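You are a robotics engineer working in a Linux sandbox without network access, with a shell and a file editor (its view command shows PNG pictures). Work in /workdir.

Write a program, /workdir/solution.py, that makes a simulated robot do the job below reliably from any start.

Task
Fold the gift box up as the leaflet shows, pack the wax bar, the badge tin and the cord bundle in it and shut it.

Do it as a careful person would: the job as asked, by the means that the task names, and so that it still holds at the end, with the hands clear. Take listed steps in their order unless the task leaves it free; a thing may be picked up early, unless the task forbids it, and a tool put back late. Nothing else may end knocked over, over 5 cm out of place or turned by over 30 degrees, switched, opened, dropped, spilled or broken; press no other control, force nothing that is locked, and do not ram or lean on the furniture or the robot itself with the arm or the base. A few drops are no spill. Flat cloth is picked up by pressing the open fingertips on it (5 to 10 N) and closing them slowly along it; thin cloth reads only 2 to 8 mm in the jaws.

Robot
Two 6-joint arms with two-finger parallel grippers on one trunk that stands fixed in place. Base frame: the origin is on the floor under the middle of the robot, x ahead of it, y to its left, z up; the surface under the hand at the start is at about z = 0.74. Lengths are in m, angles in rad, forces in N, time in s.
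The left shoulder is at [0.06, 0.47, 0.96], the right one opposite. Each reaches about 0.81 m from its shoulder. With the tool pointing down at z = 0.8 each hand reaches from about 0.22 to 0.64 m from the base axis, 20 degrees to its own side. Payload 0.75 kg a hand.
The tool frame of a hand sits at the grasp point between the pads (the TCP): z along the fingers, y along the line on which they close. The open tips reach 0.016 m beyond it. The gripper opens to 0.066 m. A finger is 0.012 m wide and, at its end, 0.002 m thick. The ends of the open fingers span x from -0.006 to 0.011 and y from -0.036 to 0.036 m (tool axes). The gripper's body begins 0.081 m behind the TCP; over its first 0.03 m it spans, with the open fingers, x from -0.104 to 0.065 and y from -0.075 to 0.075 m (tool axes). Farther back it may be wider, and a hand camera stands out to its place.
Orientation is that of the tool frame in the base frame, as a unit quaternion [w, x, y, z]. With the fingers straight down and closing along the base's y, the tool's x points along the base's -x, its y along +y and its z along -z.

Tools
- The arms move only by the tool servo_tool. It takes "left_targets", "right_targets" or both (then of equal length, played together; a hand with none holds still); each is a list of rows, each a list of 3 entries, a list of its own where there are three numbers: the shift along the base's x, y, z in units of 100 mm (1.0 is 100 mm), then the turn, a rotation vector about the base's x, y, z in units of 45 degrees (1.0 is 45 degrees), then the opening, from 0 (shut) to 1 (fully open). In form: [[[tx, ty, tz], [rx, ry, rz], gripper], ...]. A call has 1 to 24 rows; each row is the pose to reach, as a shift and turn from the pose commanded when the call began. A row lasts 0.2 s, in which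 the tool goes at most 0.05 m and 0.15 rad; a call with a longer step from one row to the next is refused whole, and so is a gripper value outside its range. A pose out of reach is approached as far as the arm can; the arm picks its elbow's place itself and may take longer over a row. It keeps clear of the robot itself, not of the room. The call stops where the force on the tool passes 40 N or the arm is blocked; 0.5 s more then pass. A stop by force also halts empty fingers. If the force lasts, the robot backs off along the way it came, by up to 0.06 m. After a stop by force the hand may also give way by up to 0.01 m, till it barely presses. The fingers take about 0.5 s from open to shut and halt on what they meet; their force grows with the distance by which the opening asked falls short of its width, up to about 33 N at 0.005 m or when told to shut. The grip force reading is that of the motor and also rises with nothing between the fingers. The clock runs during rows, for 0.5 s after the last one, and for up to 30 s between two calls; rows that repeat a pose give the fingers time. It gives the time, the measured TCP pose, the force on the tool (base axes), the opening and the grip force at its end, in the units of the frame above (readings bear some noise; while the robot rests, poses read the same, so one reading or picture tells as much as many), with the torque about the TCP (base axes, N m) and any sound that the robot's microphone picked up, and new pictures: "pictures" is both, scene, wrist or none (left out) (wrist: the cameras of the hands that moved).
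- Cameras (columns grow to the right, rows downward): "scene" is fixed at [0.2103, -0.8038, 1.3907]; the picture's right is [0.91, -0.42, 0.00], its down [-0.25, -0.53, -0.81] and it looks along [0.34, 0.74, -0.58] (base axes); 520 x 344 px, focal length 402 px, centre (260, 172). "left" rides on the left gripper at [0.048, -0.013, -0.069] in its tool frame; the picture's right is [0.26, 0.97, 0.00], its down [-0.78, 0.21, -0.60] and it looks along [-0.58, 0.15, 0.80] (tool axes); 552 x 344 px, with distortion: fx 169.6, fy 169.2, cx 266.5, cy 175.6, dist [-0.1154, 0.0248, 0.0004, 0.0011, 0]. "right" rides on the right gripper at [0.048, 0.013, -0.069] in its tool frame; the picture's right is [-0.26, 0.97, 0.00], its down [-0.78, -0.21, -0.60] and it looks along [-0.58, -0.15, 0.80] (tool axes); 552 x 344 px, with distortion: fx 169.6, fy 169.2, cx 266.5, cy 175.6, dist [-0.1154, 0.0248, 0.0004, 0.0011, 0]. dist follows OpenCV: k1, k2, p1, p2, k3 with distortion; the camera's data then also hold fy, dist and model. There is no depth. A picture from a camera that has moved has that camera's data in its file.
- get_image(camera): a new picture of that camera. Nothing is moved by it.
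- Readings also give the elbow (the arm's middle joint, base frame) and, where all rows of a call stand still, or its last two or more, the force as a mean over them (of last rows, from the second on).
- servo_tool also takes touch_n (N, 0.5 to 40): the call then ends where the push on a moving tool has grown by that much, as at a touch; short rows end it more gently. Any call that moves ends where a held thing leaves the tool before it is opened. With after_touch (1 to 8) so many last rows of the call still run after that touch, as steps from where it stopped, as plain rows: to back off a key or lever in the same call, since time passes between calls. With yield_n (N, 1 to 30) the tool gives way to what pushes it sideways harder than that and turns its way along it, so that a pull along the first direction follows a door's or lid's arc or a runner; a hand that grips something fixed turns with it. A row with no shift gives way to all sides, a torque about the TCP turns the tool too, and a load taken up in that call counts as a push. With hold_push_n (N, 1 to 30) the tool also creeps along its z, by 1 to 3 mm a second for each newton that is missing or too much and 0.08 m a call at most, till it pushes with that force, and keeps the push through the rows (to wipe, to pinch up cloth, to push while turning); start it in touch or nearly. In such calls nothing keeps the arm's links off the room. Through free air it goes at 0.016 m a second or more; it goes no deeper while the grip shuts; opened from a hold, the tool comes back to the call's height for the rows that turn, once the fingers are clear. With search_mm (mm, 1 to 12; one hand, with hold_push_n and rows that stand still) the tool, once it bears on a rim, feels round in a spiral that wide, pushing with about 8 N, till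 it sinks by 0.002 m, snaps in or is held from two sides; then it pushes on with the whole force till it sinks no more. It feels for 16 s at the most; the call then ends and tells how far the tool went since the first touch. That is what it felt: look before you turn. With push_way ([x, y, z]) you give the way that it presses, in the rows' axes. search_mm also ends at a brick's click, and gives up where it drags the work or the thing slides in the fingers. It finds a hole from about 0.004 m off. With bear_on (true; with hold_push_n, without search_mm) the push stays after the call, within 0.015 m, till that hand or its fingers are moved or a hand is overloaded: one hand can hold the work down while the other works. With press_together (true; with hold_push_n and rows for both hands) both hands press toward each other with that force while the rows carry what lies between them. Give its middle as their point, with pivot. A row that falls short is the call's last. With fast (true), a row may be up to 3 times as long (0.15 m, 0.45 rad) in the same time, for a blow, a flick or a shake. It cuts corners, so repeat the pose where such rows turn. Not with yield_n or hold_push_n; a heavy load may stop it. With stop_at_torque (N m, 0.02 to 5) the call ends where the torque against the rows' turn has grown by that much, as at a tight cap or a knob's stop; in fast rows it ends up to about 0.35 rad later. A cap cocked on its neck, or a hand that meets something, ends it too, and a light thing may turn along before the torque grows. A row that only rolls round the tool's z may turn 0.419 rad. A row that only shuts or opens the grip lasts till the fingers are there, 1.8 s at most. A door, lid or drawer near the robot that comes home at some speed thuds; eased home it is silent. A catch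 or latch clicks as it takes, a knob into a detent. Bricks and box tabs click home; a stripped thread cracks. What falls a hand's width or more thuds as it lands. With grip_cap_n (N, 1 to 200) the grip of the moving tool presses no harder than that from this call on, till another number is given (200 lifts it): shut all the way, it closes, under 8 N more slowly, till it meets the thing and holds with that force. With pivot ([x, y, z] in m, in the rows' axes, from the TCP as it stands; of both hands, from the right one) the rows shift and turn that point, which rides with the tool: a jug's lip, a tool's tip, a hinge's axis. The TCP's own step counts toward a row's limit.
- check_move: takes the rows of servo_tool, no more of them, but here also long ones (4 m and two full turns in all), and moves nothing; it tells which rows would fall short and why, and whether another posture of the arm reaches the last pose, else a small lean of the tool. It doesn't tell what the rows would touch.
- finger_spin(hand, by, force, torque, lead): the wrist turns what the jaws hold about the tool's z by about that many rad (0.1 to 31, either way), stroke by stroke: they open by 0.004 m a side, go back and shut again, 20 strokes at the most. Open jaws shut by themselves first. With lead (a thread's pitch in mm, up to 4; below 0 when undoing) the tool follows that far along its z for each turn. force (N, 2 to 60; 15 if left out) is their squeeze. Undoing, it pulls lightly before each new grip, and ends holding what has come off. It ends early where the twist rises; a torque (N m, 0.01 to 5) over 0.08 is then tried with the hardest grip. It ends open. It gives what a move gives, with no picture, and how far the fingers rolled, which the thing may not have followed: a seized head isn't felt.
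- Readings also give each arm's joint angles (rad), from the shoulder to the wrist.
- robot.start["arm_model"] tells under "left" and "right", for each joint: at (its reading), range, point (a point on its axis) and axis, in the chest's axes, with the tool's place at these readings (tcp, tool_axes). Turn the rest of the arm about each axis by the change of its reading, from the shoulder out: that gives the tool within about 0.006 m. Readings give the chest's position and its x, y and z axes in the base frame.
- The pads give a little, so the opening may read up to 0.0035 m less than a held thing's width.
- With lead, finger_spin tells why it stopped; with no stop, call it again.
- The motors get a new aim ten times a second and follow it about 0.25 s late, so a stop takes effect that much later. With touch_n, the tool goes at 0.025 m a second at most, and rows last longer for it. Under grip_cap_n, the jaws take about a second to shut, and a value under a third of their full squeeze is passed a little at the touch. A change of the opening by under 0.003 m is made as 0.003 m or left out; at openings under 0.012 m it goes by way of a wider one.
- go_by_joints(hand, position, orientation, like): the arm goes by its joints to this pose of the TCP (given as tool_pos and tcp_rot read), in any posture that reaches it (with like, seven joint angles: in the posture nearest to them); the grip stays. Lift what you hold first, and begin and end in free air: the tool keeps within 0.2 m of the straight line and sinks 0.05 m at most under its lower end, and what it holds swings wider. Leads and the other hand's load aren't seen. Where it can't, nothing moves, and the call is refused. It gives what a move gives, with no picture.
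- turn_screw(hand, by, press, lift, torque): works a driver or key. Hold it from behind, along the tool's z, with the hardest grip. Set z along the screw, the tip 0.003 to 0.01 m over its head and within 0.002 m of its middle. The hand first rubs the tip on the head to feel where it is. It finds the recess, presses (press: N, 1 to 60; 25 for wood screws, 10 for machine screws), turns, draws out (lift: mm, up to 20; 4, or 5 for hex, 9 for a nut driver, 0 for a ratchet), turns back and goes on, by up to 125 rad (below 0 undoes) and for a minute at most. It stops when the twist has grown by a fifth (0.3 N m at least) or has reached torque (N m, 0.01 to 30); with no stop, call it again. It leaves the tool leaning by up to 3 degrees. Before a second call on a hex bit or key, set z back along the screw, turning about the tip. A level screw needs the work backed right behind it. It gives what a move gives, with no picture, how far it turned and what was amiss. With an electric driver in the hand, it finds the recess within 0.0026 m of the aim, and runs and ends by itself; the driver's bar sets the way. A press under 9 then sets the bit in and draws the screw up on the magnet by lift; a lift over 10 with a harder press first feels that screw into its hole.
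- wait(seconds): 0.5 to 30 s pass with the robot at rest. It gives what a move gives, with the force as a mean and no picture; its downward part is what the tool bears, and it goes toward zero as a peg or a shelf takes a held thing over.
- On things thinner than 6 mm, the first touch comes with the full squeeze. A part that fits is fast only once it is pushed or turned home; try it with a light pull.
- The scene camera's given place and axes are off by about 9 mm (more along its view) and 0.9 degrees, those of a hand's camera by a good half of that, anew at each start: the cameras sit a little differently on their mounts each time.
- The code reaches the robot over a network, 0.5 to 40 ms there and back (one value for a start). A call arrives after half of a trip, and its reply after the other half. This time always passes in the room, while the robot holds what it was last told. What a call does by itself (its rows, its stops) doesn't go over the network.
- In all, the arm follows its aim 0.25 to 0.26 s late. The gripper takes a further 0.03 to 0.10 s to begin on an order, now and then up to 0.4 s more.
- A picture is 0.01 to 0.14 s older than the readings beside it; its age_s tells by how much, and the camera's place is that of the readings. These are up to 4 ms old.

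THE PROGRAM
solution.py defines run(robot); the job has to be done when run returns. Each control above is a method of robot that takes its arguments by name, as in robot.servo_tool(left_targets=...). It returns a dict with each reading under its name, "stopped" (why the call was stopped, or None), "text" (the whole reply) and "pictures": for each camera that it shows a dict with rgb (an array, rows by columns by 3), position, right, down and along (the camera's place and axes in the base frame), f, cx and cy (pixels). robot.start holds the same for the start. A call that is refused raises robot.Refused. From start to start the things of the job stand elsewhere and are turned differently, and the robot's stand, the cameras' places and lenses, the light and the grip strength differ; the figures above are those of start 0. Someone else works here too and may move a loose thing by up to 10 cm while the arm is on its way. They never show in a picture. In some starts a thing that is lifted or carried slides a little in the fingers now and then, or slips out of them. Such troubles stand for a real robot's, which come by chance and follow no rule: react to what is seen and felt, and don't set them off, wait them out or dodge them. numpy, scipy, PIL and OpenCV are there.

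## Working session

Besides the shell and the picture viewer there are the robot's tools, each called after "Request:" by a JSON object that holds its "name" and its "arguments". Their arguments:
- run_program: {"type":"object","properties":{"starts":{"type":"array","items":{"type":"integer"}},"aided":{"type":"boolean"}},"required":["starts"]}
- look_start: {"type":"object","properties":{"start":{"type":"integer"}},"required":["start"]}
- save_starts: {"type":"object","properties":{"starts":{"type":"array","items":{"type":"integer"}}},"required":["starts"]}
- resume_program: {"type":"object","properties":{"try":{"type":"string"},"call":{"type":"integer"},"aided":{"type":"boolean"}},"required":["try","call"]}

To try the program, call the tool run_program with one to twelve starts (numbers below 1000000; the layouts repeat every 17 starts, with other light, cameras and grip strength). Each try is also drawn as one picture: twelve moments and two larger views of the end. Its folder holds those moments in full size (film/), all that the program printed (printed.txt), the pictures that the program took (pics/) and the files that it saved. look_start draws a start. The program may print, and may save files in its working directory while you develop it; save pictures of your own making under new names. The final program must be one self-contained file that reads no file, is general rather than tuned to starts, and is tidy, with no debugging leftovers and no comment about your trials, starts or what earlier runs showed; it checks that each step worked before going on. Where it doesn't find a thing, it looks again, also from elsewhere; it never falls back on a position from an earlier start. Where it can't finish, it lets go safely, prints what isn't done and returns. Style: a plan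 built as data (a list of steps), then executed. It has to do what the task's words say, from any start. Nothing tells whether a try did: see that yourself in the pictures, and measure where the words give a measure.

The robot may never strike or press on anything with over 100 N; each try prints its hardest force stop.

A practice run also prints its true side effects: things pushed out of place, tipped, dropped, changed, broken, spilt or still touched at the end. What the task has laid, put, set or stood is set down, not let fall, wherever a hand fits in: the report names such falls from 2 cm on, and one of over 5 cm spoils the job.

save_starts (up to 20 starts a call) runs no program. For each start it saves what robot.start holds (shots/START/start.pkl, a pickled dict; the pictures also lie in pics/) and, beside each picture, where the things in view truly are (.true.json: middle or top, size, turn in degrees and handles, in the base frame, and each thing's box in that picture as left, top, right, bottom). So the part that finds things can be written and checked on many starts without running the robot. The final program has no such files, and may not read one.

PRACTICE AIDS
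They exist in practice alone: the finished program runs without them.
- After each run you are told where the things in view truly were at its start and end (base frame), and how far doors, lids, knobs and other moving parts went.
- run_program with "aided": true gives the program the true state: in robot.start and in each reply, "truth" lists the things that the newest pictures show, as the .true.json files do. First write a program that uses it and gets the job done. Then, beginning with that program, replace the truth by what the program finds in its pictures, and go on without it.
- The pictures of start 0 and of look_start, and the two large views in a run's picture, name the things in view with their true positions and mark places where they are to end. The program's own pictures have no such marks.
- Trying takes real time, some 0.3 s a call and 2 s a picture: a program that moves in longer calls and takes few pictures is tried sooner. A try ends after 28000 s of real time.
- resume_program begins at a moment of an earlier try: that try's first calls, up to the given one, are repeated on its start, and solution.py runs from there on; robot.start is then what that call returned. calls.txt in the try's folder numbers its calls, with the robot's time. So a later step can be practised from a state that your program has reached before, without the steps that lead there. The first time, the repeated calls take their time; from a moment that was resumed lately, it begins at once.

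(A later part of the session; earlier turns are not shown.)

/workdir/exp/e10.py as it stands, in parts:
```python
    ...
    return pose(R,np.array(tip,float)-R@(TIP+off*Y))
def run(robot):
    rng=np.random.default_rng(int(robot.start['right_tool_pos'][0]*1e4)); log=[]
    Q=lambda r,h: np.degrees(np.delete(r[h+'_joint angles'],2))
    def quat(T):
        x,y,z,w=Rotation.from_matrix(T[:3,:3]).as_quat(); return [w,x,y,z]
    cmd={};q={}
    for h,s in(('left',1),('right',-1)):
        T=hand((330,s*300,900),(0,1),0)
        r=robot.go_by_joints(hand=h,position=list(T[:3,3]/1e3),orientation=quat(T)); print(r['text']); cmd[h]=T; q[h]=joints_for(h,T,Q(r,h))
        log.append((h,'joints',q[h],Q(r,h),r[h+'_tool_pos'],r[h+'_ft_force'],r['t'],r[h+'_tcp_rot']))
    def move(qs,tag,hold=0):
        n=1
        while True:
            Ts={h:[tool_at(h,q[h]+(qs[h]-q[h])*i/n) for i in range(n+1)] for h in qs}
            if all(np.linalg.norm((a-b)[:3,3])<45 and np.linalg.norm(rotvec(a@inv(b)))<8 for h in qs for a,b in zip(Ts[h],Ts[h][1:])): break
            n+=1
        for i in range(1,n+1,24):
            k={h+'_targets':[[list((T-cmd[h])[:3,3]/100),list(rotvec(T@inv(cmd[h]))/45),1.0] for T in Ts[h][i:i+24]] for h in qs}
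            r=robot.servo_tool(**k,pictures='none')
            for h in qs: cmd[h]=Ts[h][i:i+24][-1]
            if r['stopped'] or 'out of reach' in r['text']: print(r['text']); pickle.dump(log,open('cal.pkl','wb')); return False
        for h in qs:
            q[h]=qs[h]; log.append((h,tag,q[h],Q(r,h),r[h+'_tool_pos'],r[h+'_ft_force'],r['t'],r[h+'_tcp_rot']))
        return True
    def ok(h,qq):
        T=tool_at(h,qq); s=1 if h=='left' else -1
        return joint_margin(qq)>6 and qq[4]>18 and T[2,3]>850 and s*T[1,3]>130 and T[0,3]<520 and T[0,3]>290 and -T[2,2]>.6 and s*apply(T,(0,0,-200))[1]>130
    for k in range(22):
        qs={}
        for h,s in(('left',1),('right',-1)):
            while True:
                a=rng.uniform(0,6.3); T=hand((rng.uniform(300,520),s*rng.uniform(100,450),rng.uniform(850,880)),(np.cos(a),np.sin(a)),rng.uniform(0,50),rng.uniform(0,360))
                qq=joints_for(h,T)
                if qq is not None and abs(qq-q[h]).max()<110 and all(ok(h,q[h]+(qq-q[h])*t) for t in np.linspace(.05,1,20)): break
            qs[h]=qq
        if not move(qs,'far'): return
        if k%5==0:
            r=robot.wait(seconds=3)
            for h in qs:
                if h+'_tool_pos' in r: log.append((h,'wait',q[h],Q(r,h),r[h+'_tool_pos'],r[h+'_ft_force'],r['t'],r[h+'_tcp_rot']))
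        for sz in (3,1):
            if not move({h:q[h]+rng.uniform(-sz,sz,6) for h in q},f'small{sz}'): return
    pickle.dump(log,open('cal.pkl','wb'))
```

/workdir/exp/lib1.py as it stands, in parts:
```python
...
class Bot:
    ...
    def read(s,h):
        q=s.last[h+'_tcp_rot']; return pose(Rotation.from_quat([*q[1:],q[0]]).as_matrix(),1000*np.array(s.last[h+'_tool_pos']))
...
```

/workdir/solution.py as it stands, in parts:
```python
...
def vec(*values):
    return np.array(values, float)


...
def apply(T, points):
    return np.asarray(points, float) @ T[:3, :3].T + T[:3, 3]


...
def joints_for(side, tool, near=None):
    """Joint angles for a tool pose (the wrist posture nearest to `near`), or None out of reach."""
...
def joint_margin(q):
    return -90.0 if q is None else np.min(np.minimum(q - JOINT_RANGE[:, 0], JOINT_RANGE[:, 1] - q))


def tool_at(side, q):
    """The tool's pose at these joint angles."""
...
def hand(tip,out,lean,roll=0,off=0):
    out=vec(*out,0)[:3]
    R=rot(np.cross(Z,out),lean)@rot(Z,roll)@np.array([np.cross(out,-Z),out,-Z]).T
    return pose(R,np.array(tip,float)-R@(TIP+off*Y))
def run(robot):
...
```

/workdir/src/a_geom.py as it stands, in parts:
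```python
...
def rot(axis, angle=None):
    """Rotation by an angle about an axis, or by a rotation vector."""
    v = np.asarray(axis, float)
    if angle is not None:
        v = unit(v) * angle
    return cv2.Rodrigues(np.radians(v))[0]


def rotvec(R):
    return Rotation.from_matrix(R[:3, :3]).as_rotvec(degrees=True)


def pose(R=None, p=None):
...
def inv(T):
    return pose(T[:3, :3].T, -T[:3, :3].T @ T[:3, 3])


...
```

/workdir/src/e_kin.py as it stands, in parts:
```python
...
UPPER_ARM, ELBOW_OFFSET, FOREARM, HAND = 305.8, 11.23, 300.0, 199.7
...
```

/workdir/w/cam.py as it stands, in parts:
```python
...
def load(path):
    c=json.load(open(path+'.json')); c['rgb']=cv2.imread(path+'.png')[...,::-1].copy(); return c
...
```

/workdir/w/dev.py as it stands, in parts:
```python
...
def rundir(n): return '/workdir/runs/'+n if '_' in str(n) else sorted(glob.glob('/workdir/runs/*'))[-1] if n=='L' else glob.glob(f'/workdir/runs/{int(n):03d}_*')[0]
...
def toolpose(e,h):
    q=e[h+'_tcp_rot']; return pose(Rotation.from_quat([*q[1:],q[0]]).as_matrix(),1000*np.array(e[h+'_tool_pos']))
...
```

```bash
cd /workdir; ls -la --time-style=full-iso runs/017*/; cat runs/017_start3/printed.txt; ls /tmp/bash_jobs.* | tail -3
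```

```text
runs/017_start12/:
total 40
drwxr-xr-x  4 agent agent  4096 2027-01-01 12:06:57.504289927 +0000 .
drwxr-xr-x 21 agent agent  4096 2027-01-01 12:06:57.200289913 +0000 ..
drwxr-xr-x  2 agent agent  4096 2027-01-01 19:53:37.489628502 +0000 .link
drwxr-xr-x  2 agent agent  4096 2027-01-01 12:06:57.508054745 +0000 pics
-rw-r--r--  1 agent agent  1426 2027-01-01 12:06:59.473719414 +0000 printed.txt
-rw-r--r--  1 agent agent 19873 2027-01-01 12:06:57.207833157 +0000 solution.py

runs/017_start3/:
total 40
drwxr-xr-x  4 agent agent  4096 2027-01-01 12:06:56.044289857 +0000 .
drwxr-xr-x 21 agent agent  4096 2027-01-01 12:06:57.200289913 +0000 ..
drwxr-xr-x  2 agent agent  4096 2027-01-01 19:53:36.017628432 +0000 .link
drwxr-xr-x  2 agent agent  4096 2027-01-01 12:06:56.049476381 +0000 pics
-rw-r--r--  1 agent agent  1426 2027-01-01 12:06:57.857012735 +0000 printed.txt
-rw-r--r--  1 agent agent 19873 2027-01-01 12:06:55.724880868 +0000 solution.py

runs/017_start8/:
total 40
drwxr-xr-x  4 agent agent  4096 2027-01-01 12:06:55.020289808 +0000 .
drwxr-xr-x 21 agent agent  4096 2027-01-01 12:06:57.200289913 +0000 ..
drwxr-xr-x  2 agent agent  4096 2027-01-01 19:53:35.029628385 +0000 .link
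drwxr-xr-x  2 agent agent  4096 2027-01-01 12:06:55.026811107 +0000 pics
-rw-r--r--  1 agent agent  1416 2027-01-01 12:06:57.389689088 +0000 printed.txt
-rw-r--r--  1 agent agent 19873 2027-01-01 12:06:54.732786189 +0000 solution.py
t: 1.3
left_tool_pos: [0.3309, 0.2993, 0.9095]
left_tcp_rot: [-0.012, 0.002, 1.0, 0.005]
left_ft_force: [4.6, -3.2, 0.1]
left_moment: [0.05, 0.0, 0.05]
left_gripper_width: 0.066
left_grip_force: 0.0
left_joint angles: [0.56, 0.019, 0.0, 2.073, 0.005, 1.077, 0.553]
left_elbow: [0.115, 0.4349, 1.259]
right_tool_pos: [0.3232, -0.1423, 1.0011]
right_tcp_rot: [-0.006, -0.003, 1.0, -0.006]
right_ft_force: [2.4, 2.9, 0.8]
right_moment: [-0.02, 0.05, -0.01]
right_gripper_width: 0.066
right_grip_force: 0.0
right_joint angles: [0.894, 0.229, 0.0, 1.468, 0.002, 1.463, 0.887]
right_elbow: [0.139, -0.3717, 1.2391]
chest position: [-0.0001, 0.0002, 0.96]
chest axes: [[1.0, 0.0, 0.0], [0.0, 1.0, 0.0], [0.0, 0.0, 1.0]]
t: 2.7
left_tool_pos: [0.3312, 0.2997, 0.9091]
left_tcp_rot: [-0.01, 0.003, 1.0, 0.005]
left_ft_force: [4.1, -2.7, -1.2]
left_moment: [0.01, 0.07, 0.04]
left_gripper_width: 0.066
left_grip_force: 0.1
left_joint angles: [0.56, 0.019, 0.0, 2.075, 0.002, 1.072, 0.553]
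left_elbow: [0.115, 0.4349, 1.259]
right_tool_pos: [0.3311, -0.2994, 0.9093]
right_tcp_rot: [-0.009, -0.001, 1.0, -0.005]
right_ft_force: [4.9, 4.4, -0.1]
right_moment: [-0.05, 0.02, -0.04]
right_gripper_width: 0.066
right_grip_force: 0.0
right_joint angles: [0.56, 0.017, 0.0, 2.077, 0.002, 1.07, 0.557]
right_elbow: [0.1151, -0.4359, 1.259]
chest position: [-0.0001, 0.0002, 0.96]
chest axes: [[1.0, 0.0, 0.0], [0.0, 1.0, 0.0], [0.0, 0.0, 1.0]]
ce92d2229ceb
```

```bash
cd /workdir && cat > w/fake0.py <<'P'
import signal,sys
signal.alarm(20)
signal.signal(signal.SIGALRM,lambda *a:(_ for _ in ()).throw(TimeoutError()))
exec(open('solution.py').read())
class R:
    start={'right_tool_pos':[.3232,0,0]}
    def _r(s):
        d={'text':'','stopped':None,'t':0}
        for h in('left','right'): d.update({h+'_joint angles':[.56,.019,0,2.07,0,1.07,.55],h+'_tool_pos':[0,0,0],h+'_ft_force':[0,0,0],h+'_tcp_rot':[0,0,1,0]})
        return d
    def go_by_joints(s,**k): return s._r()
    def servo_tool(s,**k): print('servo'); return s._r()
    def wait(s,**k): return s._r()
try: run(R())
except TimeoutError:
    tb=sys.exc_info()[2]
    while tb: 
        f=tb.tb_frame; print(f.f_code.co_name,tb.tb_lineno,{k:v for k,v in f.f_locals.items() if k in('h','qq','k','n')}); tb=tb.tb_next
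T=hand((330,300,900),(0,1),0); print(T, joints_for('left',T))
P
timeout 60 python3 w/fake0.py | tail -20; rm -f cal.pkl
```

```text
servo
servo
servo
servo
servo
servo
servo
servo
servo
servo
servo
servo
servo
servo
servo
[[ -1.    0.    0.  332.5]
 [  0.    1.    0.  300. ]
 [  0.    0.   -1.  916. ]
 [  0.    0.    0.    1. ]] [ 31.95810947  -0.24489883 119.03850305  -0.          61.20639578
  31.95810947]
```

```bash
cd /workdir && ls -la runs/017_start3/.link runs/017_start3/pics runs/016_start7/ && cat > w/fake0.py <<'P'
import signal,sys,pickle,time
signal.signal(signal.SIGALRM,lambda *a:(_ for _ in ()).throw(TimeoutError()))
exec(open('solution.py').read())
class R:
    n=0
    def _r(s):
        d={'text':'','stopped':None,'t':0}
        for h in('left','right'): d.update({h+'_joint angles':[.56,.019,0,2.07,0,1.07,.55],h+'_tool_pos':[0,0,0],h+'_ft_force':[0,0,0],h+'_tcp_rot':[0,0,1,0]})
        return d
    def go_by_joints(s,**k): return s._r()
    def servo_tool(s,**k): s.n+=1; return s._r()
    def wait(s,**k): return s._r()
for i in (3,8,12):
    r=R(); r.start=pickle.load(open(f'shots/{i}/start.pkl','rb')); signal.alarm(15); t=time.time()
    try: run(r); print(i,'finished',r.n,time.time()-t)
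    except TimeoutError:
        print(i,'hang after',r.n)
        tb=sys.exc_info()[2]
        while tb: 
            f=tb.tb_frame; print('  ',f.f_code.co_name,tb.tb_lineno,{k:v for k,v in f.f_locals.items() if k in('h','k','n','q')}); tb=tb.tb_next
    signal.alarm(0)
P
timeout 100 python3 w/fake0.py | tail -20; rm -f cal.pkl
```

```text
runs/016_start7/:
total 3788
drwxr-xr-x  4 agent agent    4096 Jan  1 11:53 .
drwxr-xr-x 21 agent agent    4096 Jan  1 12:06 ..
-rw-r--r--  1 agent agent     215 Jan  1  1970 calls.txt
drwxr-xr-x  2 agent agent    4096 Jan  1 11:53 film
-rw-r--r--  1 agent agent 1207271 Jan  1  1970 film.png
-rw-r--r--  1 agent agent   75072 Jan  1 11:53 log.pkl
-rw-r--r--  1 agent agent  243626 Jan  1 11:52 my_000_left.png
-rw-r--r--  1 agent agent  233079 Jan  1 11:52 my_000_right.png
-rw-r--r--  1 agent agent  288507 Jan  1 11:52 my_000_scene.png
-rw-r--r--  1 agent agent  258707 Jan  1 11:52 my_002_left.png
-rw-r--r--  1 agent agent  256882 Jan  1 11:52 my_004_left.png
-rw-r--r--  1 agent agent  255951 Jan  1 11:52 my_006_left.png
-rw-r--r--  1 agent agent  258819 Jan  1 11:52 my_008_left.png
-rw-r--r--  1 agent agent  253744 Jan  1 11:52 my_009_right.png
-rw-r--r--  1 agent agent  243530 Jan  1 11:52 my_010_right.png
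-rw-r--r--  1 agent agent  229299 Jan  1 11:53 my_011_right.png
drwxr-xr-x  2 agent agent    4096 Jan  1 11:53 pics
-rw-r--r--  1 agent agent     146 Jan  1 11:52 printed.txt
-rw-r--r--  1 agent agent   26496 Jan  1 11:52 solution.py

runs/017_start3/.link:
total 260
drwxr-xr-x 2 agent agent 4096 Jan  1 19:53 .
drwxr-xr-x 4 agent agent 4096 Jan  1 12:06 ..
-rw-r--r-- 1 agent agent 3174 Jan  1  1970 answer0
-rw-r--r-- 1 agent agent 1545 Jan  1  1970 answer1
-rw-r--r-- 1 agent agent 1819 Jan  1  1970 answer10
-rw-r--r-- 1 agent agent 1821 Jan  1  1970 answer11
-rw-r--r-- 1 agent agent 1831 Jan  1  1970 answer12
-rw-r--r-- 1 agent agent 1823 Jan  1  1970 answer13
-rw-r--r-- 1 agent agent 1829 Jan  1  1970 answer14
-rw-r--r-- 1 agent agent 1829 Jan  1  1970 answer15
-rw-r--r-- 1 agent agent 1823 Jan  1  1970 answer16
-rw-r--r-- 1 agent agent 1819 Jan  1  1970 answer17
-rw-r--r-- 1 agent agent 1829 Jan  1  1970 answer18
-rw-r--r-- 1 agent agent 1835 Jan  1  1970 answer19
-rw-r--r-- 1 agent agent 1545 Jan  1  1970 answer2
-rw-r--r-- 1 agent agent 1731 Jan  1  1970 answer20
-rw-r--r-- 1 agent agent 1831 Jan  1  1970 answer21
-rw-r--r-- 1 agent agent 1835 Jan  1  1970 answer22
-rw-r--r-- 1 agent agent 1823 Jan  1  1970 answer23
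-rw-r--r-- 1 agent agent 1833 Jan  1  1970 answer24
-rw-r--r-- 1 agent agent 1831 Jan  1  1970 answer25
-rw-r--r-- 1 agent agent 1823 Jan  1  1970 answer26
-rw-r--r-- 1 agent agent 1829 Jan  1  1970 answer27
-rw-r--r-- 1 agent agent 1829 Jan  1  1970 answer28
-rw-r--r-- 1 agent agent 1827 Jan  1  1970 answer3
-rw-r--r-- 1 agent agent 1721 Jan  1  1970 answer4
-rw-r--r-- 1 agent agent 1827 Jan  1  1970 answer5
-rw-r--r-- 1 agent agent 1821 Jan  1  1970 answer6
-rw-r--r-- 1 agent agent 1831 Jan  1  1970 answer7
-rw-r--r-- 1 agent agent 1819 Jan  1  1970 answer8
-rw-r--r-- 1 agent agent 1821 Jan  1  1970 answer9
-rw-r--r-- 1 agent agent  136 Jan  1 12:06 call1
-rw-r--r-- 1 agent agent 2046 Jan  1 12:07 call10
-rw-r--r-- 1 agent agent  385 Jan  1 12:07 call11
-rw-r--r-- 1 agent agent  393 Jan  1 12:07 call12
-rw-r--r-- 1 agent agent 1767 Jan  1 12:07 call13
-rw-r--r-- 1 agent agent  384 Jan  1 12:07 call14
-rw-r--r-- 1 agent agent  392 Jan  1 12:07 call15
-rw-r--r-- 1 agent agent 4241 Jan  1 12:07 call16
-rw-r--r-- 1 agent agent  387 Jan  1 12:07 call17
-rw-r--r-- 1 agent agent  396 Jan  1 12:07 call18
-rw-r--r-- 1 agent agent 4178 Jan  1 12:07 call19
-rw-r--r-- 1 agent agent  138 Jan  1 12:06 call2
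-rw-r--r-- 1 agent agent   55 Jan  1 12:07 call20
-rw-r--r-- 1 agent agent  385 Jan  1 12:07 call21
-rw-r--r-- 1 agent agent  392 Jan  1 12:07 call22
-rw-r--r-- 1 agent agent 3134 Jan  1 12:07 call23
-rw-r--r-- 1 agent agent  382 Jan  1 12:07 call24
-rw-r--r-- 1 agent agent  393 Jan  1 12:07 call25
-rw-r--r-- 1 agent agent 4464 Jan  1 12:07 call26
-rw-r--r-- 1 agent agent  390 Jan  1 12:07 call27
-rw-r--r-- 1 agent agent  391 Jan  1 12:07 call28
-rw-r--r-- 1 agent agent 4220 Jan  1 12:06 call3
-rw-r--r-- 1 agent agent   55 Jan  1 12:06 call4
-rw-r--r-- 1 agent agent  386 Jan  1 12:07 call5
-rw-r--r-- 1 agent agent  395 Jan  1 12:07 call6
-rw-r--r-- 1 agent agent 2832 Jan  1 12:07 call7
-rw-r--r-- 1 agent agent  391 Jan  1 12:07 call8
-rw-r--r-- 1 agent agent  391 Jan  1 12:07 call9
-rw-r--r-- 1 agent agent    4 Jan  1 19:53 end
-rw-r--r-- 1 agent agent    5 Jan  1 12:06 pid
-rw-r--r-- 1 agent agent    0 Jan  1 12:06 up

runs/017_start3/pics:
total 780
drwxr-xr-x 2 agent agent   4096 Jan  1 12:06 .
drwxr-xr-x 4 agent agent   4096 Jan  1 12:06 ..
-rw-r--r-- 1 agent agent    273 Jan  1  1970 000_left.json
-rw-r--r-- 1 agent agent 268017 Jan  1  1970 000_left.png
-rw-r--r-- 1 agent agent    279 Jan  1  1970 000_right.json
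-rw-r--r-- 1 agent agent 250616 Jan  1  1970 000_right.png
-rw-r--r-- 1 agent agent    197 Jan  1  1970 000_scene.json
-rw-r--r-- 1 agent agent 251089 Jan  1  1970 000_scene.png
   run 453 {'k': 9, 'h': 'left', 'q': {'left': array([  8.84494556,  24.14726502,  86.14363566,   1.65383958,
        62.15137277, -22.13359339]), 'right': array([  3.40681856,   8.73549227, 135.66021717,  63.34907434,
        60.32024654, 165.34389582])}}
   joints_for 390 {}
   rot 25 {}
   unit 18 {}
   norm 2829 {}
   <lambda> 2 {}
   <genexpr> 2 {}


12 hang after 18
   <module> 15 {}
   run 452 {'k': 6, 'h': 'right', 'q': {'left': array([ 17.87084357,   5.32431604, 122.88426905,  -8.16270027,
        48.99827892,  54.91651473]), 'right': array([29.59821244, 35.31811563, 68.70311121, 19.08393834, 54.50277094,
       -5.83663256])}}
   hand 419 {}
   cross 1760 {}
   <lambda> 2 {}
   <genexpr> 2 {}
```

```bash
cd /workdir && cat > exp/guard.py <<'P'
import pickle,signal
def _too_long(*a): raise TimeoutError('watchdog')
def guard(real=2400,cpu=900):
    signal.signal(signal.SIGALRM,_too_long); signal.alarm(real)
    signal.signal(signal.SIGVTALRM,_too_long); signal.setitimer(signal.ITIMER_VIRTUAL,cpu)
P
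cat > w/gen10.py <<'P'
exec(open('/workdir/w/t13.py').read().split("if __name__")[0])
rng=np.random.default_rng(1); out={}
def ok(h,qq):
    T=tool_at(h,qq); s=1 if h=='left' else -1
    return joint_margin(qq)>6 and qq[4]>18 and T[2,3]>850 and s*T[1,3]>130 and 290<T[0,3]<560 and -T[2,2]>.6 and s*apply(T,(0,0,-200))[1]>130
for h,s in(('left',1),('right',-1)):
    L=[joints_for(h,hand((330,s*300,900),(0,1),0))]
    for it in range(20000):
        a=rng.uniform(0,6.3); T=hand((rng.uniform(300,550),s*rng.uniform(130,450),rng.uniform(850,880)),(np.cos(a),np.sin(a)),rng.uniform(0,50),rng.uniform(0,360))
        qq=joints_for(h,T)
        if qq is not None and ok(h,qq) and abs(qq-L[-1]).max()<110 and all(ok(h,L[-1]+(qq-L[-1])*t) for t in np.linspace(.2,1,10)): L.append(qq)
        if len(L)>26: break
    out[h]=[q.round(1).tolist() for q in L[1:]]
print('POSES=',out)
P
timeout 200 python3 w/gen10.py > exp/poses10.py; python3 - <<'P'
s=open('/workdir/exp/e10.py').read()
a=s.index('    def ok(h,qq)'); b=s.index("        if not move(qs,'far')")
s=s[:a]+"    for k in range(24):\n        qs={h:vec(*POSES[h][k]) for h in q}\n"+s[b:]
s=s.replace("        n=1\n        while True:\n","        for n in range(1,60):\n").replace("            n+=1\n","").replace("def run(robot):\n","def run(robot):\n    guard(500,100)\n").replace("print(r['text']); cmd[h]=T","cmd[h]=T")
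open('/workdir/exp/e10.py','w').write(s)
P
cat src/[a-e]_*.py exp/guard.py exp/poses10.py exp/e10.py > solution.py; grep -n while solution.py; timeout 100 python3 w/fake0.py | tail; rm -f cal.pkl
```

```text
3 finished 72 0.5574541091918945
8 finished 72 0.5582339763641357
12 finished 72 0.571171760559082
```

Request:
{"name": "run_program", "arguments": {"starts": [3,8,12]}}

```text
start 3: the program ran to its end; ended at 137 s after 79 calls; force stops 0; side effects: none; picture: runs/018_start3/film.png
truly, at the start (base frame, m): gift box middle [0.429, -0.108, 0.741], turned -167.0 degrees; wax bar middle [0.587, 0.271, 0.749], turned 76.0 degrees; gift box inside top [0.43, -0.11, 0.743], turned -167.0 degrees; badge tin middle [0.638, 0.165, 0.749], turned 11.0 degrees; cord bundle middle [0.559, 0.081, 0.749], turned -19.0 degrees; gift box right side middle [0.33, -0.13, 0.741], turned to -0.0 degrees (shut 90.0, open 0.0); gift box right back ear middle [0.353, -0.234, 0.741], turned to 0.0 degrees (shut 90.0, open 0.0); gift box right front ear middle [0.306, -0.025, 0.741], turned to -0.0 degrees (shut 90.0, open 0.0); gift box back wall middle [0.453, -0.213, 0.741], turned to -0.0 degrees (shut 90.0, open 0.0); gift box front wall middle [0.406, -0.003, 0.741], turned to -0.0 degrees (shut 90.0, open 0.0); gift box wall top middle [0.399, 0.025, 0.741], turned to -0.0 degrees (shut 90.0, open 0.0); gift box inner wall middle [0.393, 0.053, 0.741], turned to 0.0 degrees (shut 90.0, open 0.0); gift box right lid wing middle [0.386, -0.335, 0.741], turned to 0.0 degrees (shut 90.0, open 0.0); gift box left side middle [0.529, -0.086, 0.741], turned to -0.0 degrees (shut 90.0, open 0.0); gift box lid middle [0.475, -0.312, 0.741], turned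 to 0.0 degrees (shut 90.0, open 0.0); gift box left back ear middle [0.552, -0.19, 0.741], turned to 0.0 degrees (shut 90.0, open 0.0)
truly, at the end (base frame, m): gift box middle [0.429, -0.108, 0.741], turned -167.0 degrees; wax bar middle [0.587, 0.271, 0.749], turned 76.0 degrees; gift box inside top [0.43, -0.11, 0.743], turned -167.0 degrees; badge tin middle [0.638, 0.165, 0.749], turned 11.0 degrees; cord bundle middle [0.559, 0.081, 0.749], turned -19.0 degrees; gift box lid flap middle [0.496, -0.407, 0.741], turned to 0.0 degrees (shut 90.0, open 0.0); gift box lid middle [0.475, -0.312, 0.741], turned to 0.0 degrees (shut 90.0, open 0.0); gift box left lid wing middle [0.565, -0.295, 0.741], turned to 0.0 degrees (shut 90.0, open 0.0); gift box right lid wing middle [0.386, -0.335, 0.741], turned to 0.0 degrees (shut 90.0, open 0.0); gift box inner wall middle [0.393, 0.053, 0.741], turned to 0.0 degrees (shut 90.0, open 0.0); gift box wall top middle [0.399, 0.025, 0.741], turned to -0.0 degrees (shut 90.0, open 0.0); gift box back wall middle [0.453, -0.213, 0.741], turned to -0.0 degrees (shut 90.0, open 0.0); gift box left back ear middle [0.552, -0.19, 0.741], turned to 0.0 degrees (shut 90.0, open 0.0); gift box front wall middle [0.406, -0.003, 0.741], turned to -0.0 degrees (shut 90.0, open 0.0); gift box right back ear middle [0.353, -0.234, 0.741], turned to 0.0 degrees (shut 90.0, open 0.0); gift box left front ear middle [0.505, 0.019, 0.741], turned to -0.0 degrees (shut 90.0, open 0.0)
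truly, parts that move: gift box right side turns from 90 (shut) to 0 (open) degrees: -0 at the start, -0 to -0 on the way, -0 at the end; gift box right back ear turns from 90 (shut) to 0 (open) degrees: 0 at the start, 0 to 0 on the way, 0 at the end; gift box right front ear turns from 90 (shut) to 0 (open) degrees: -0 at the start, -0 to -0 on the way, -0 at the end; gift box back wall turns from 90 (shut) to 0 (open) degrees: -0 at the start, -0 to -0 on the way, -0 at the end; gift box front wall turns from 90 (shut) to 0 (open) degrees: -0 at the start, -0 to -0 on the way, -0 at the end; gift box wall top turns from 90 (shut) to 0 (open) degrees: -0 at the start, -0 to -0 on the way, -0 at the end; gift box inner wall turns from 90 (shut) to 0 (open) degrees: 0 at the start, 0 to 0 on the way, 0 at the end; gift box right lid wing turns from 90 (shut) to 0 (open) degrees: 0 at the start, 0 to 0 on the way, 0 at the end

start 8: the program ran to its end; ended at 138 s after 79 calls; force stops 0; side effects: none; picture: runs/018_start8/film.png
truly, at the start (base frame, m): gift box middle [0.432, -0.255, 0.741], turned -142.0 degrees; wax bar middle [0.44, -0.023, 0.749], turned -118.0 degrees; gift box inside top [0.433, -0.256, 0.743], turned -142.0 degrees; badge tin middle [0.435, 0.163, 0.749], turned 42.0 degrees; cord bundle middle [0.596, -0.075, 0.749], turned 162.0 degrees; gift box inner wall middle [0.33, -0.126, 0.741], turned to 0.0 degrees (shut 90.0, open 0.0); gift box left front ear middle [0.445, -0.107, 0.741], turned to -0.0 degrees (shut 90.0, open 0.0); gift box wall top middle [0.348, -0.149, 0.741], turned to -0.0 degrees (shut 90.0, open 0.0); gift box right front ear middle [0.286, -0.234, 0.741], turned to -0.0 degrees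 (shut 90.0, open 0.0); gift box right side middle [0.352, -0.319, 0.741], turned to -0.0 degrees (shut 90.0, open 0.0); gift box front wall middle [0.366, -0.171, 0.741], turned to -0.0 degrees (shut 90.0, open 0.0); gift box right back ear middle [0.419, -0.402, 0.741], turned to 0.0 degrees (shut 90.0, open 0.0); gift box back wall middle [0.499, -0.339, 0.741], turned to -0.0 degrees (shut 90.0, open 0.0); gift box left side middle [0.512, -0.192, 0.741], turned to -0.0 degrees (shut 90.0, open 0.0); gift box left back ear middle [0.579, -0.275, 0.741], turned to 0.0 degrees (shut 90.0, open 0.0); gift box right lid wing middle [0.493, -0.479, 0.741], turned to 0.0 degrees (shut 90.0, open 0.0)
truly, at the end (base frame, m): gift box middle [0.432, -0.255, 0.741], turned -142.0 degrees; wax bar middle [0.44, -0.023, 0.749], turned -118.0 degrees; gift box inside top [0.433, -0.256, 0.743], turned -142.0 degrees; badge tin middle [0.435, 0.163, 0.749], turned 42.0 degrees; cord bundle middle [0.596, -0.075, 0.749], turned 162.0 degrees; gift box right lid wing middle [0.493, -0.479, 0.741], turned to 0.0 degrees (shut 90.0, open 0.0); gift box lid middle [0.563, -0.419, 0.741], turned to 0.0 degrees (shut 90.0, open 0.0); gift box right back ear middle [0.419, -0.402, 0.741], turned to 0.0 degrees (shut 90.0, open 0.0); gift box lid flap middle [0.623, -0.495, 0.741], turned to 0.0 degrees (shut 90.0, open 0.0); gift box back wall middle [0.499, -0.339, 0.741], turned to -0.0 degrees (shut 90.0, open 0.0); gift box left lid wing middle [0.636, -0.364, 0.741], turned to 0.0 degrees (shut 90.0, open 0.0); gift box left back ear middle [0.579, -0.275, 0.741], turned to 0.0 degrees (shut 90.0, open 0.0); gift box right side middle [0.352, -0.319, 0.741], turned to -0.0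 degrees (shut 90.0, open 0.0); gift box left side middle [0.512, -0.192, 0.741], turned to -0.0 degrees (shut 90.0, open 0.0); leaflet middle [0.801, -0.352, 0.873], turned -98.0 degrees; gift box right front ear middle [0.286, -0.234, 0.741], turned to -0.0 degrees (shut 90.0, open 0.0)
truly, parts that move: gift box inner wall turns from 90 (shut) to 0 (open) degrees: 0 at the start, 0 to 0 on the way, 0 at the end; gift box left front ear turns from 90 (shut) to 0 (open) degrees: -0 at the start, -0 to -0 on the way, -0 at the end; gift box wall top turns from 90 (shut) to 0 (open) degrees: -0 at the start, -0 to -0 on the way, -0 at the end; gift box right front ear turns from 90 (shut) to 0 (open) degrees: -0 at the start, -0 to -0 on the way, -0 at the end; gift box right side turns from 90 (shut) to 0 (open) degrees: -0 at the start, -0 to -0 on the way, -0 at the end; gift box front wall turns from 90 (shut) to 0 (open) degrees: -0 at the start, -0 to -0 on the way, -0 at the end; gift box right back ear turns from 90 (shut) to 0 (open) degrees: 0 at the start, 0 to 0 on the way, 0 at the end; gift box back wall turns from 90 (shut) to 0 (open) degrees: -0 at the start, -0 to -0 on the way, -0 at the end

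start 12: the program ran to its end; ended at 141 s after 79 calls; force stops 0; side effects: none; picture: runs/018_start12/film.png
truly, at the start (base frame, m): gift box middle [0.346, -0.157, 0.741], turned 150.0 degrees; wax bar middle [0.614, 0.215, 0.749], turned -120.0 degrees; gift box inside top [0.345, -0.159, 0.743], turned 150.0 degrees; badge tin middle [0.58, 0.065, 0.749], turned -73.0 degrees; cord bundle middle [0.472, 0.221, 0.749], turned 105.0 degrees; gift box right side middle [0.258, -0.106, 0.741], turned to -0.0 degrees (shut 90.0, open 0.0); gift box front wall middle [0.4, -0.064, 0.741], turned to -0.0 degrees (shut 90.0, open 0.0); gift box right front ear middle [0.312, -0.013, 0.741], turned to -0.0 degrees (shut 90.0, open 0.0); gift box wall top middle [0.414, -0.039, 0.741], turned to -0.0 degrees (shut 90.0, open 0.0); gift box left side middle [0.435, -0.208, 0.741], turned to -0.0 degrees (shut 90.0, open 0.0); gift box back wall middle [0.292, -0.25, 0.741], turned to -0.0 degrees (shut 90.0, open 0.0); gift box inner wall middle [0.428, -0.015, 0.741], turned to 0.0 degrees (shut 90.0, open 0.0); gift box right back ear middle [0.204, -0.199, 0.741], turned to 0.0 degrees (shut 90.0, open 0.0); gift box left front ear middle [0.488, -0.115, 0.741], turned to -0.0 degrees (shut 90.0, open 0.0); gift box left back ear middle [0.381, -0.301, 0.741], turned to 0.0 degrees (shut 90.0, open 0.0); gift box lid middle [0.241, -0.339, 0.741], turned to 0.0 degrees (shut 90.0, open 0.0)
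truly, at the end (base frame, m): gift box middle [0.346, -0.157, 0.741], turned 150.0 degrees; wax bar middle [0.614, 0.215, 0.749], turned -120.0 degrees; gift box inside top [0.345, -0.159, 0.743], turned 150.0 degrees; badge tin middle [0.58, 0.065, 0.749], turned -73.0 degrees; cord bundle middle [0.472, 0.221, 0.749], turned 105.0 degrees; gift box left back ear middle [0.381, -0.301, 0.741], turned to 0.0 degrees (shut 90.0, open 0.0); gift box left lid wing middle [0.319, -0.387, 0.741], turned to 0.0 degrees (shut 90.0, open 0.0); gift box left side middle [0.435, -0.208, 0.741], turned to -0.0 degrees (shut 90.0, open 0.0); gift box right front ear middle [0.312, -0.013, 0.741], turned to -0.0 degrees (shut 90.0, open 0.0); gift box inner wall middle [0.428, -0.015, 0.741], turned to 0.0 degrees (shut 90.0, open 0.0); gift box back wall middle [0.292, -0.25, 0.741], turned to -0.0 degrees (shut 90.0, open 0.0); gift box wall top middle [0.414, -0.039, 0.741], turned to -0.0 degrees (shut 90.0, open 0.0); gift box lid middle [0.241, -0.339, 0.741], turned to 0.0 degrees (shut 90.0, open 0.0); leaflet middle [0.778, -0.179, 0.873], turned -92.0 degrees; gift box left front ear middle [0.488, -0.115, 0.741], turned to -0.0 degrees (shut 90.0, open 0.0); gift box front wall middle [0.4, -0.064, 0.741], turned to -0.0 degrees (shut 90.0, open 0.0)
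truly, parts that move: gift box right side turns from 90 (shut) to 0 (open) degrees: -0 at the start, -0 to -0 on the way, -0 at the end; gift box front wall turns from 90 (shut) to 0 (open) degrees: -0 at the start, -0 to -0 on the way, -0 at the end; gift box right front ear turns from 90 (shut) to 0 (open) degrees: -0 at the start, -0 to -0 on the way, -0 at the end; gift box wall top turns from 90 (shut) to 0 (open) degrees: -0 at the start, -0 to -0 on the way, -0 at the end; gift box left side turns from 90 (shut) to 0 (open) degrees: -0 at the start, -0 to -0 on the way, -0 at the end; gift box back wall turns from 90 (shut) to 0 (open) degrees: -0 at the start, -0 to -0 on the way, -0 at the end; gift box inner wall turns from 90 (shut) to 0 (open) degrees: 0 at the start, 0 to 0 on the way, 0 at the end; gift box right back ear turns from 90 (shut) to 0 (open) degrees: 0 at the start, 0 to 0 on the way, 0 at the end
```

```bash
ls /workdir/runs/018*/
```

```text
/workdir/runs/018_start12/:
cal.pkl
calls.txt
film
film.png
pics
printed.txt
solution.py

/workdir/runs/018_start3/:
cal.pkl
calls.txt
film
film.png
pics
printed.txt
solution.py

/workdir/runs/018_start8/:
cal.pkl
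calls.txt
film
film.png
pics
printed.txt
solution.py
```

```bash
cd /workdir && cat > w/t14.py <<'P'
exec(open('/workdir/w/dev.py').read())
np.set_printoptions(precision=2,suppress=True,linewidth=200)
def axes(h,q):
    s=-1 if h=='left' else 1
    sw=rot(Z,s*q[0]); fo=sw@rot(Y,q[1]+q[2]); R4=fo@rot(Z,s*q[3]); R5=R4@rot(Y,q[4]); R=R5@rot(Z,s*q[5])
    up=(sw@rot(Y,q[1]+ELBOW_OFFSET))[:,2]
    return [s*Z,sw[:,1],sw[:,1],s*fo[:,2],R4[:,1],s*R5[:,2]],up,fo[:,2],R
def feats(h,q):
    A,up,fo,R=axes(h,q); t=lambda v,j: A[j]@np.cross(v,-Z)
    F=[[]]
    for j in range(1,6):
        f=[t(R[:,0],j),t(R[:,1],j)*(1 if h=='right' else -1)]
        if j<5: f+=[t(R[:,2],j)]
        if j<3: f+=[t(fo,j)]
        if j<2: f+=[t(up,j)]
        F.append(f)
    return F
D={}
for st in (3,8,12):
    log=pickle.load(open(f'runs/018_start{st}/cal.pkl','rb'))
    for h in('left','right'):
        L=[e for e in log if e[0]==h]
        if st==3:
            print(h,'fk resid',np.array([tool_at(h,e[3])[:3,3]-1e3*vec(*e[4]) for e in L]).std(0),np.array([tool_at(h,e[3])[:3,3]-1e3*vec(*e[4]) for e in L]).mean(0))
            print('creep',[ (b[3]-a[3]).round(2) for a,b in zip(L,L[1:]) if b[1]=='wait'][:4])
        D[st,h]=[(b[1],b[2],b[3],b[3]-a[3],b[2]-a[2]) for a,b in zip(L,L[1:]) if b[1]!='wait']
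if __name__=='__main__':
 for j in range(6):
  print('joint',j+1)
  for k,L in D.items():
    L=[e for e in L if abs(e[3][j])>.3]
    A=np.array([feats(k[1],e[2])[j]+[np.sign(e[3][j])*(e[0]=='far'),np.sign(e[3][j])*(e[0]!='far'),1] for e in L]); y=np.array([e[2][j]-e[1][j] for e in L])
    c=np.linalg.lstsq(A,y,rcond=None)[0]; print('  ',k[0],k[1][0],len(L),c,'rms',(A@c-y).std().round(2),'raw',y.std().round(2))
P
python3 w/t14.py
```

```text
left fk resid [0.27 0.32 0.31] [-0.01  0.07 -0.06]
creep [array([ 0.  ,  0.11, -0.23,  0.  ,  0.  , -0.11]), array([ 0.  ,  0.11, -0.06, -0.11,  0.17,  0.  ]), array([ 0.  ,  0.  ,  0.  ,  0.11,  0.  , -0.11]), array([ 0.  ,  0.23, -0.17, -0.11, -0.11,  0.  ])]
right fk resid [0.25 0.3  0.25] [-0.07  0.01 -0.  ]
creep [array([ 0.  ,  0.11, -0.17, -0.11,  0.11,  0.11]), array([ 0.  ,  0.11, -0.17,  0.11,  0.11,  0.11]), array([ 0.  ,  0.06, -0.23,  0.  ,  0.  ,  0.06]), array([ 0.  ,  0.11, -0.34, -0.11,  0.11, -0.11])]
joint 1
   3 l 50 [-0.28 -0.17  0.03] rms 0.12 raw 0.26
   3 r 49 [-0.2  -0.28  0.04] rms 0.14 raw 0.28
   8 l 50 [-0.21 -0.17  0.03] rms 0.13 raw 0.23
   8 r 48 [-0.25 -0.16 -0.01] rms 0.13 raw 0.24
   12 l 43 [-0.2  -0.23  0.02] rms 0.17 raw 0.27
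   12 r 46 [-0.35 -0.28  0.08] rms 0.19 raw 0.37
joint 2
   3 l 44 [ 0.04  0.03  0.35 -2.72  1.9  -0.63 -0.63  2.35] rms 0.18 raw 0.62
   3 r 47 [-0.05 -0.06  0.03  0.48  0.92 -0.78 -0.7   0.01] rms 0.16 raw 0.66
   8 l 40 [ 0.08  0.1   0.38  1.17  0.49 -0.63 -0.59 -0.19] rms 0.17 raw 0.62
   8 r 48 [-0.04  0.04  0.1   0.01  1.32 -0.72 -0.72  0.22] rms 0.15 raw 0.66
   12 l 49 [ 0.    0.07  0.42  1.56  0.88 -0.63 -0.57 -0.79] rms 0.18 raw 0.66
   12 r 49 [ 0.04 -0.02  0.07  1.21  0.49 -0.67 -0.67 -0.29] rms 0.2 raw 0.7
joint 3
   3 l 48 [-0.03 -0.02 -0.08  0.84 -0.43 -0.46 -0.32] rms 0.23 raw 0.52
   3 r 56 [-0.    0.04  0.05  0.19 -0.69 -0.55  0.4 ] rms 0.24 raw 0.67
   8 l 40 [ 0.03 -0.07  0.04  0.58 -0.53 -0.34 -0.07] rms 0.22 raw 0.53
   8 r 48 [ 0.01  0.02  0.29  0.29 -0.66 -0.43  0.25] rms 0.19 raw 0.57
   12 l 53 [ 0.    0.05 -0.26  1.18 -0.45 -0.38 -0.53] rms 0.27 raw 0.54
   12 r 53 [-0.08  0.04  0.18  0.41 -0.48 -0.44  0.12] rms 0.3 raw 0.56
joint 4
   3 l 53 [-0.08 -0.02  0.47 -0.24 -0.16 -0.04] rms 0.12 raw 0.29
   3 r 64 [-0.17 -0.05  0.55 -0.11 -0.08 -0.09] rms 0.22 raw 0.28
   8 l 51 [-0.05 -0.09  0.37 -0.17 -0.2  -0.01] rms 0.14 raw 0.27
   8 r 52 [-0.07  0.04  0.37 -0.3  -0.21 -0.02] rms 0.2 raw 0.36
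   12 l 55 [-0.13 -0.    0.55 -0.14 -0.17 -0.  ] rms 0.13 raw 0.27
   12 r 54 [-0.13 -0.03  0.45 -0.23 -0.07 -0.03] rms 0.21 raw 0.31
joint 5
   3 l 60 [-0.06 -0.09  0.53 -0.09 -0.13  0.03] rms 0.21 raw 0.3
   3 r 59 [-0.03 -0.06  0.64 -0.2  -0.16  0.09] rms 0.24 raw 0.35
   8 l 55 [-0.08 -0.03  0.25 -0.21 -0.17  0.05] rms 0.19 raw 0.28
   8 r 58 [-0.04 -0.01  0.31 -0.2  -0.07 -0.02] rms 0.21 raw 0.27
   12 l 50 [-0.05  0.02  0.66 -0.18 -0.04  0.09] rms 0.21 raw 0.32
   12 r 61 [ 0.03 -0.05  0.36 -0.1  -0.    0.02] rms 0.19 raw 0.23
joint 6
   3 l 58 [-0.08  0.02 -0.3  -0.21 -0.01] rms 0.23 raw 0.34
   3 r 56 [-0.07  0.39 -0.45 -0.25  0.07] rms 0.32 raw 0.48
   8 l 50 [ 0.   -0.13 -0.4  -0.31 -0.01] rms 0.18 raw 0.41
   8 r 55 [-0.35  0.08 -0.35 -0.32  0.02] rms 0.29 raw 0.43
   12 l 49 [ 0.13 -0.01 -0.34 -0.29 -0.02] rms 0.17 raw 0.35
   12 r 46 [-0.22  0.17 -0.33 -0.31 -0.02] rms 0.29 raw 0.44
```

```bash
cd /workdir && cat > w/t15.py <<'P'
exec(open('/workdir/w/t14.py').read().split("if __name__")[0])
def jac(h,q):
    T=tool_at(h,q); J=np.zeros((6,6))
    for j in range(6):
        U=tool_at(h,q+1e-3*np.eye(6)[j]); J[:3,j]=(U-T)[:3,3]/1e3/np.radians(1e-3); J[3:,j]=rotvec(U@inv(T))/1e-3
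    return J
for st in (3,8,12):
    log=pickle.load(open(f'runs/018_start{st}/cal.pkl','rb'))
    for h in('left','right'):
        A=[];y=[]
        for e in log:
            if e[0]!=h or e[1]=='joints': continue
            M=np.linalg.inv(jac(h,e[3]).T)[:3]; A.append(M*np.radians(e[3]-e[2])); y+=list(e[5])
        A=np.vstack(A); y=np.array(y); c=np.linalg.lstsq(A,y,rcond=None)[0]; print(st,h,c.round(),(A@c-y).std(),y.std())
for j in range(6):
    A=[];y=[]
    for k,L in D.items():
        for e in L:
            if abs(e[3][j])>.3:
                f=feats(k[1],e[2])[j]; A.append(f[2:]+[np.sign(e[3][j])]); y.append(e[2][j]-e[1][j])
    A=np.array(A);y=np.array(y); c=np.linalg.lstsq(A,y,rcond=None)[0]; print(j+1,c,(A@c-y).std())
# pressed states in earlier runs
log=pickle.load(open(rundir('10')+'/log.pkl','rb')); h='right'; R0=toolpose(log[0],h); DOWN=np.diag([-1.,1,-1])
for e in log[1:]:
    q=np.degrees(np.delete(e[h+'_joint angles'],2)); C=e['cmd'][h]; C=pose(C[:3,:3]@R0[:3,:3].T@DOWN,C[:3,3]+(1,1,10)); qc=joints_for(h,C,q)
    print(e['tag'],q.round(),q-qc,jac(h,q).T@np.r_[e[h+'_ft_force'],e[h+'_moment']],vec(*e[h+'_ft_force']))
P
python3 w/t15.py
```

```text
left fk resid [0.27 0.32 0.31] [-0.01  0.07 -0.06]
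creep [array([ 0.  ,  0.11, -0.23,  0.  ,  0.  , -0.11]), array([ 0.  ,  0.11, -0.06, -0.11,  0.17,  0.  ]), array([ 0.  ,  0.  ,  0.  ,  0.11,  0.  , -0.11]), array([ 0.  ,  0.23, -0.17, -0.11, -0.11,  0.  ])]
right fk resid [0.25 0.3  0.25] [-0.07  0.01 -0.  ]
creep [array([ 0.  ,  0.11, -0.17, -0.11,  0.11,  0.11]), array([ 0.  ,  0.11, -0.17,  0.11,  0.11,  0.11]), array([ 0.  ,  0.06, -0.23,  0.  ,  0.  ,  0.06]), array([ 0.  ,  0.11, -0.34, -0.11,  0.11, -0.11])]
3 left [ 22.  42.  61.  50. -67.  -8.] 2.0362053105416345 3.4289201908408447
3 right [ 24.  46.  61.  10. -56. -13.] 1.6475559705067606 3.314087578384502
8 left [  8.  38.  66.  66. -63. -30.] 2.036908713890503 3.2960237283821443
8 right [ 26.  42.  69.  16. -75.  -2.] 1.8295634593670065 3.2968811376297755
12 left [ 24.  57.  62. 101. -52.  16.] 2.062718768795309 3.3690228033178533
12 right [ 25.  46.  51.  15. -91. -19.] 1.9349649349131077 2.9176382498569873
1 [-0.23] 0.15917546260319373
2 [ 0.2   0.6   0.86 -0.67] 0.19375153513289345
3 [ 0.    0.57 -0.48] 0.27281574143725734
4 [ 0.41 -0.17] 0.20243372107939828
5 [ 0.36 -0.13] 0.22855691737345493
6 [-0.31] 0.2745410237871716
high [ 31.  22. 111.   2.  47. -40.] [ 0.59  0.64  0.33 -0.26  0.05  0.71] [ 0.3  -0.42  0.06  0.16  0.21  0.04] [-1.2  0.3  1.5]
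hover [ 31.  28. 112.   3.  41. -40.] [ 0.32  0.83  0.01  0.12 -0.38 -0.19] [ 0.15 -0.84 -0.3   0.06  0.1   0.02] [-0.5  0.2  2.4]
press [ 31.  28. 112.   3.  40. -40.] [ 0.32  0.81 -0.02  0.16 -0.56 -0.17] [ 0.2  -1.29 -1.38  0.11 -0.37  0.01] [1.7 1.7 2.4]
press [ 31.  28. 112.   3.  40. -40.] [ 0.32  0.79  0.14  0.14 -0.63 -0.26] [ 0.58 -0.57 -0.1   0.22  0.17  0.03] [-1.2  1.1  1.9]
press [ 31.  28. 112.   3.  39. -40.] [ 0.32  0.85  0.12  0.13 -0.57 -0.36] [ 0.08 -1.04 -0.63  0.08 -0.03  0.04] [0.2 0.5 2.6]
press [ 31.  29. 112.   3.  39. -40.] [ 0.32  0.66  0.22  0.11 -0.65 -0.33] [ 0.39 -1.05 -0.62  0.11 -0.    0.01] [-0.2  1.1  2.7]
press [ 31.  29. 112.   3.  39. -40.] [ 0.32  0.76  0.21  0.09 -0.57 -0.31] [ 0.34 -0.56 -0.15  0.14  0.14  0.03] [-0.7  0.7  1.8]
press [ 31.  29. 112.   3.  38. -40.] [ 0.32  0.65  0.2   0.19 -0.51 -0.35] [ 0.08 -2.4  -0.78 -0.    0.22  0.07] [-1.2 -0.3  6.8]
press [ 31.  29. 112.   3.  38. -40.] [ 0.32  0.51  0.2   0.18 -0.37 -0.34] [ 0.25 -1.89 -0.12  0.06  0.46  0.1 ] [-2.5 -0.5  6.1]
press [ 31.  29. 112.   3.  38. -40.] [ 0.2   0.35  0.2   0.17 -0.32 -0.33] [ 0.19 -3.75 -0.77  0.01  0.61  0.12] [-3.1 -1.  11.3]
drag [ 20.  30. 111.   3.  39. -52.] [ 1.14  0.03  0.68  0.64 -0.66 -0.44] [ 1.32 -2.28  0.36  0.39  0.72  0.03] [-5.7  1.5  7.6]
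up [ 19.  26. 111.   2.  45. -52.] [ 0.1   2.    0.96  0.01 -0.84 -0.49] [-0.01  1.35  0.86 -0.03  0.03 -0.03] [-0.5 -0.3 -3.4]
high [ 35.  14. 127.  -2.  38. -30.] [ 0.13  1.74  0.27 -0.17 -0.55 -0.21] [ 0.01 -0.05 -1.43 -0.02 -0.77 -0.03] [ 3.5  2.3 -1.7]
hover [ 35.  19. 128.  -2.  31. -30.] [ 0.23  0.42  0.35  0.02 -0.14 -0.67] [-0.06 -1.06 -0.8  -0.1  -0.15 -0.06] [0.8 0.1 2.9]
fix [ 35.  21. 128.  -3.  28. -28.] [-0.2   0.52  0.63  0.45 -0.67 -1.12] [ 0.05 -0.62 -0.62 -0.03 -0.12 -0.03] [0.8 0.6 1.6]
fix [ 35.  21. 128.  -3.  29. -27.] [-0.52  0.8   0.91  0.69 -0.9  -0.99] [ 0.06 -0.05  0.78  0.    0.39 -0.02] [-2.  -1.2  1.4]
press [ 35.  22. 128.  -4.  28. -27.] [-0.52  0.56  0.9   0.65 -0.48 -1.02] [-0.24 -1.3   0.88 -0.11  0.86  0.02] [-3.  -2.8  6.8]
press [ 35.  22. 128.  -4.  28. -27.] [-0.52  0.04  0.9   0.6   0.04 -0.98] [-0.32 -3.22  1.06 -0.17  1.41  0.08] [-5.6 -4.6 14.6]
press [ 35.  22. 128.  -4.  29. -27.] [-0.41 -0.03  0.67  0.33  0.28 -0.49] [-0.18 -4.27  1.6  -0.08  1.78  0.19] [-8.8 -5.8 19. ]
close [ 35.  22. 128.  -4.  28. -27.] [-0.29  0.08  0.5  -0.07  0.11 -0.49] [-0.1  -4.37 -0.12 -0.27  1.1   0.01] [-4.4 -3.2 17.1]
rot3 [ 34.  22. 127.   0.  30. -32.] [-0.02  0.    0.65 -0.99 -0.34  0.62] [-0.45 -3.41  0.64 -0.35  1.08  0.02] [-4.9 -4.8 13.9]
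rot [ 14.  45.  97.  29.  83. -67.] [ 0.15  0.57  0.99 -0.28 -0.92 -0.28] [ 0.81  0.35  1.66 -0.13  0.86  0.07] [-5.2 -0.2  1.7]
out [ 14.  45.  96.  29.  83. -67.] [ 0.15  1.71  0.62 -0.23 -1.23 -0.72] [ 0.19  0.75 -0.17 -0.06 -0.63 -0.05] [ 0.6  0.9 -3.1]
up [ 14.  41.  96.  29.  87. -65.] [ 0.15  2.34  0.05 -0.1  -0.71 -0.97] [-0.43  0.57 -1.02  0.02 -1.16 -0.06] [ 3.4  0.7 -3.9]
```

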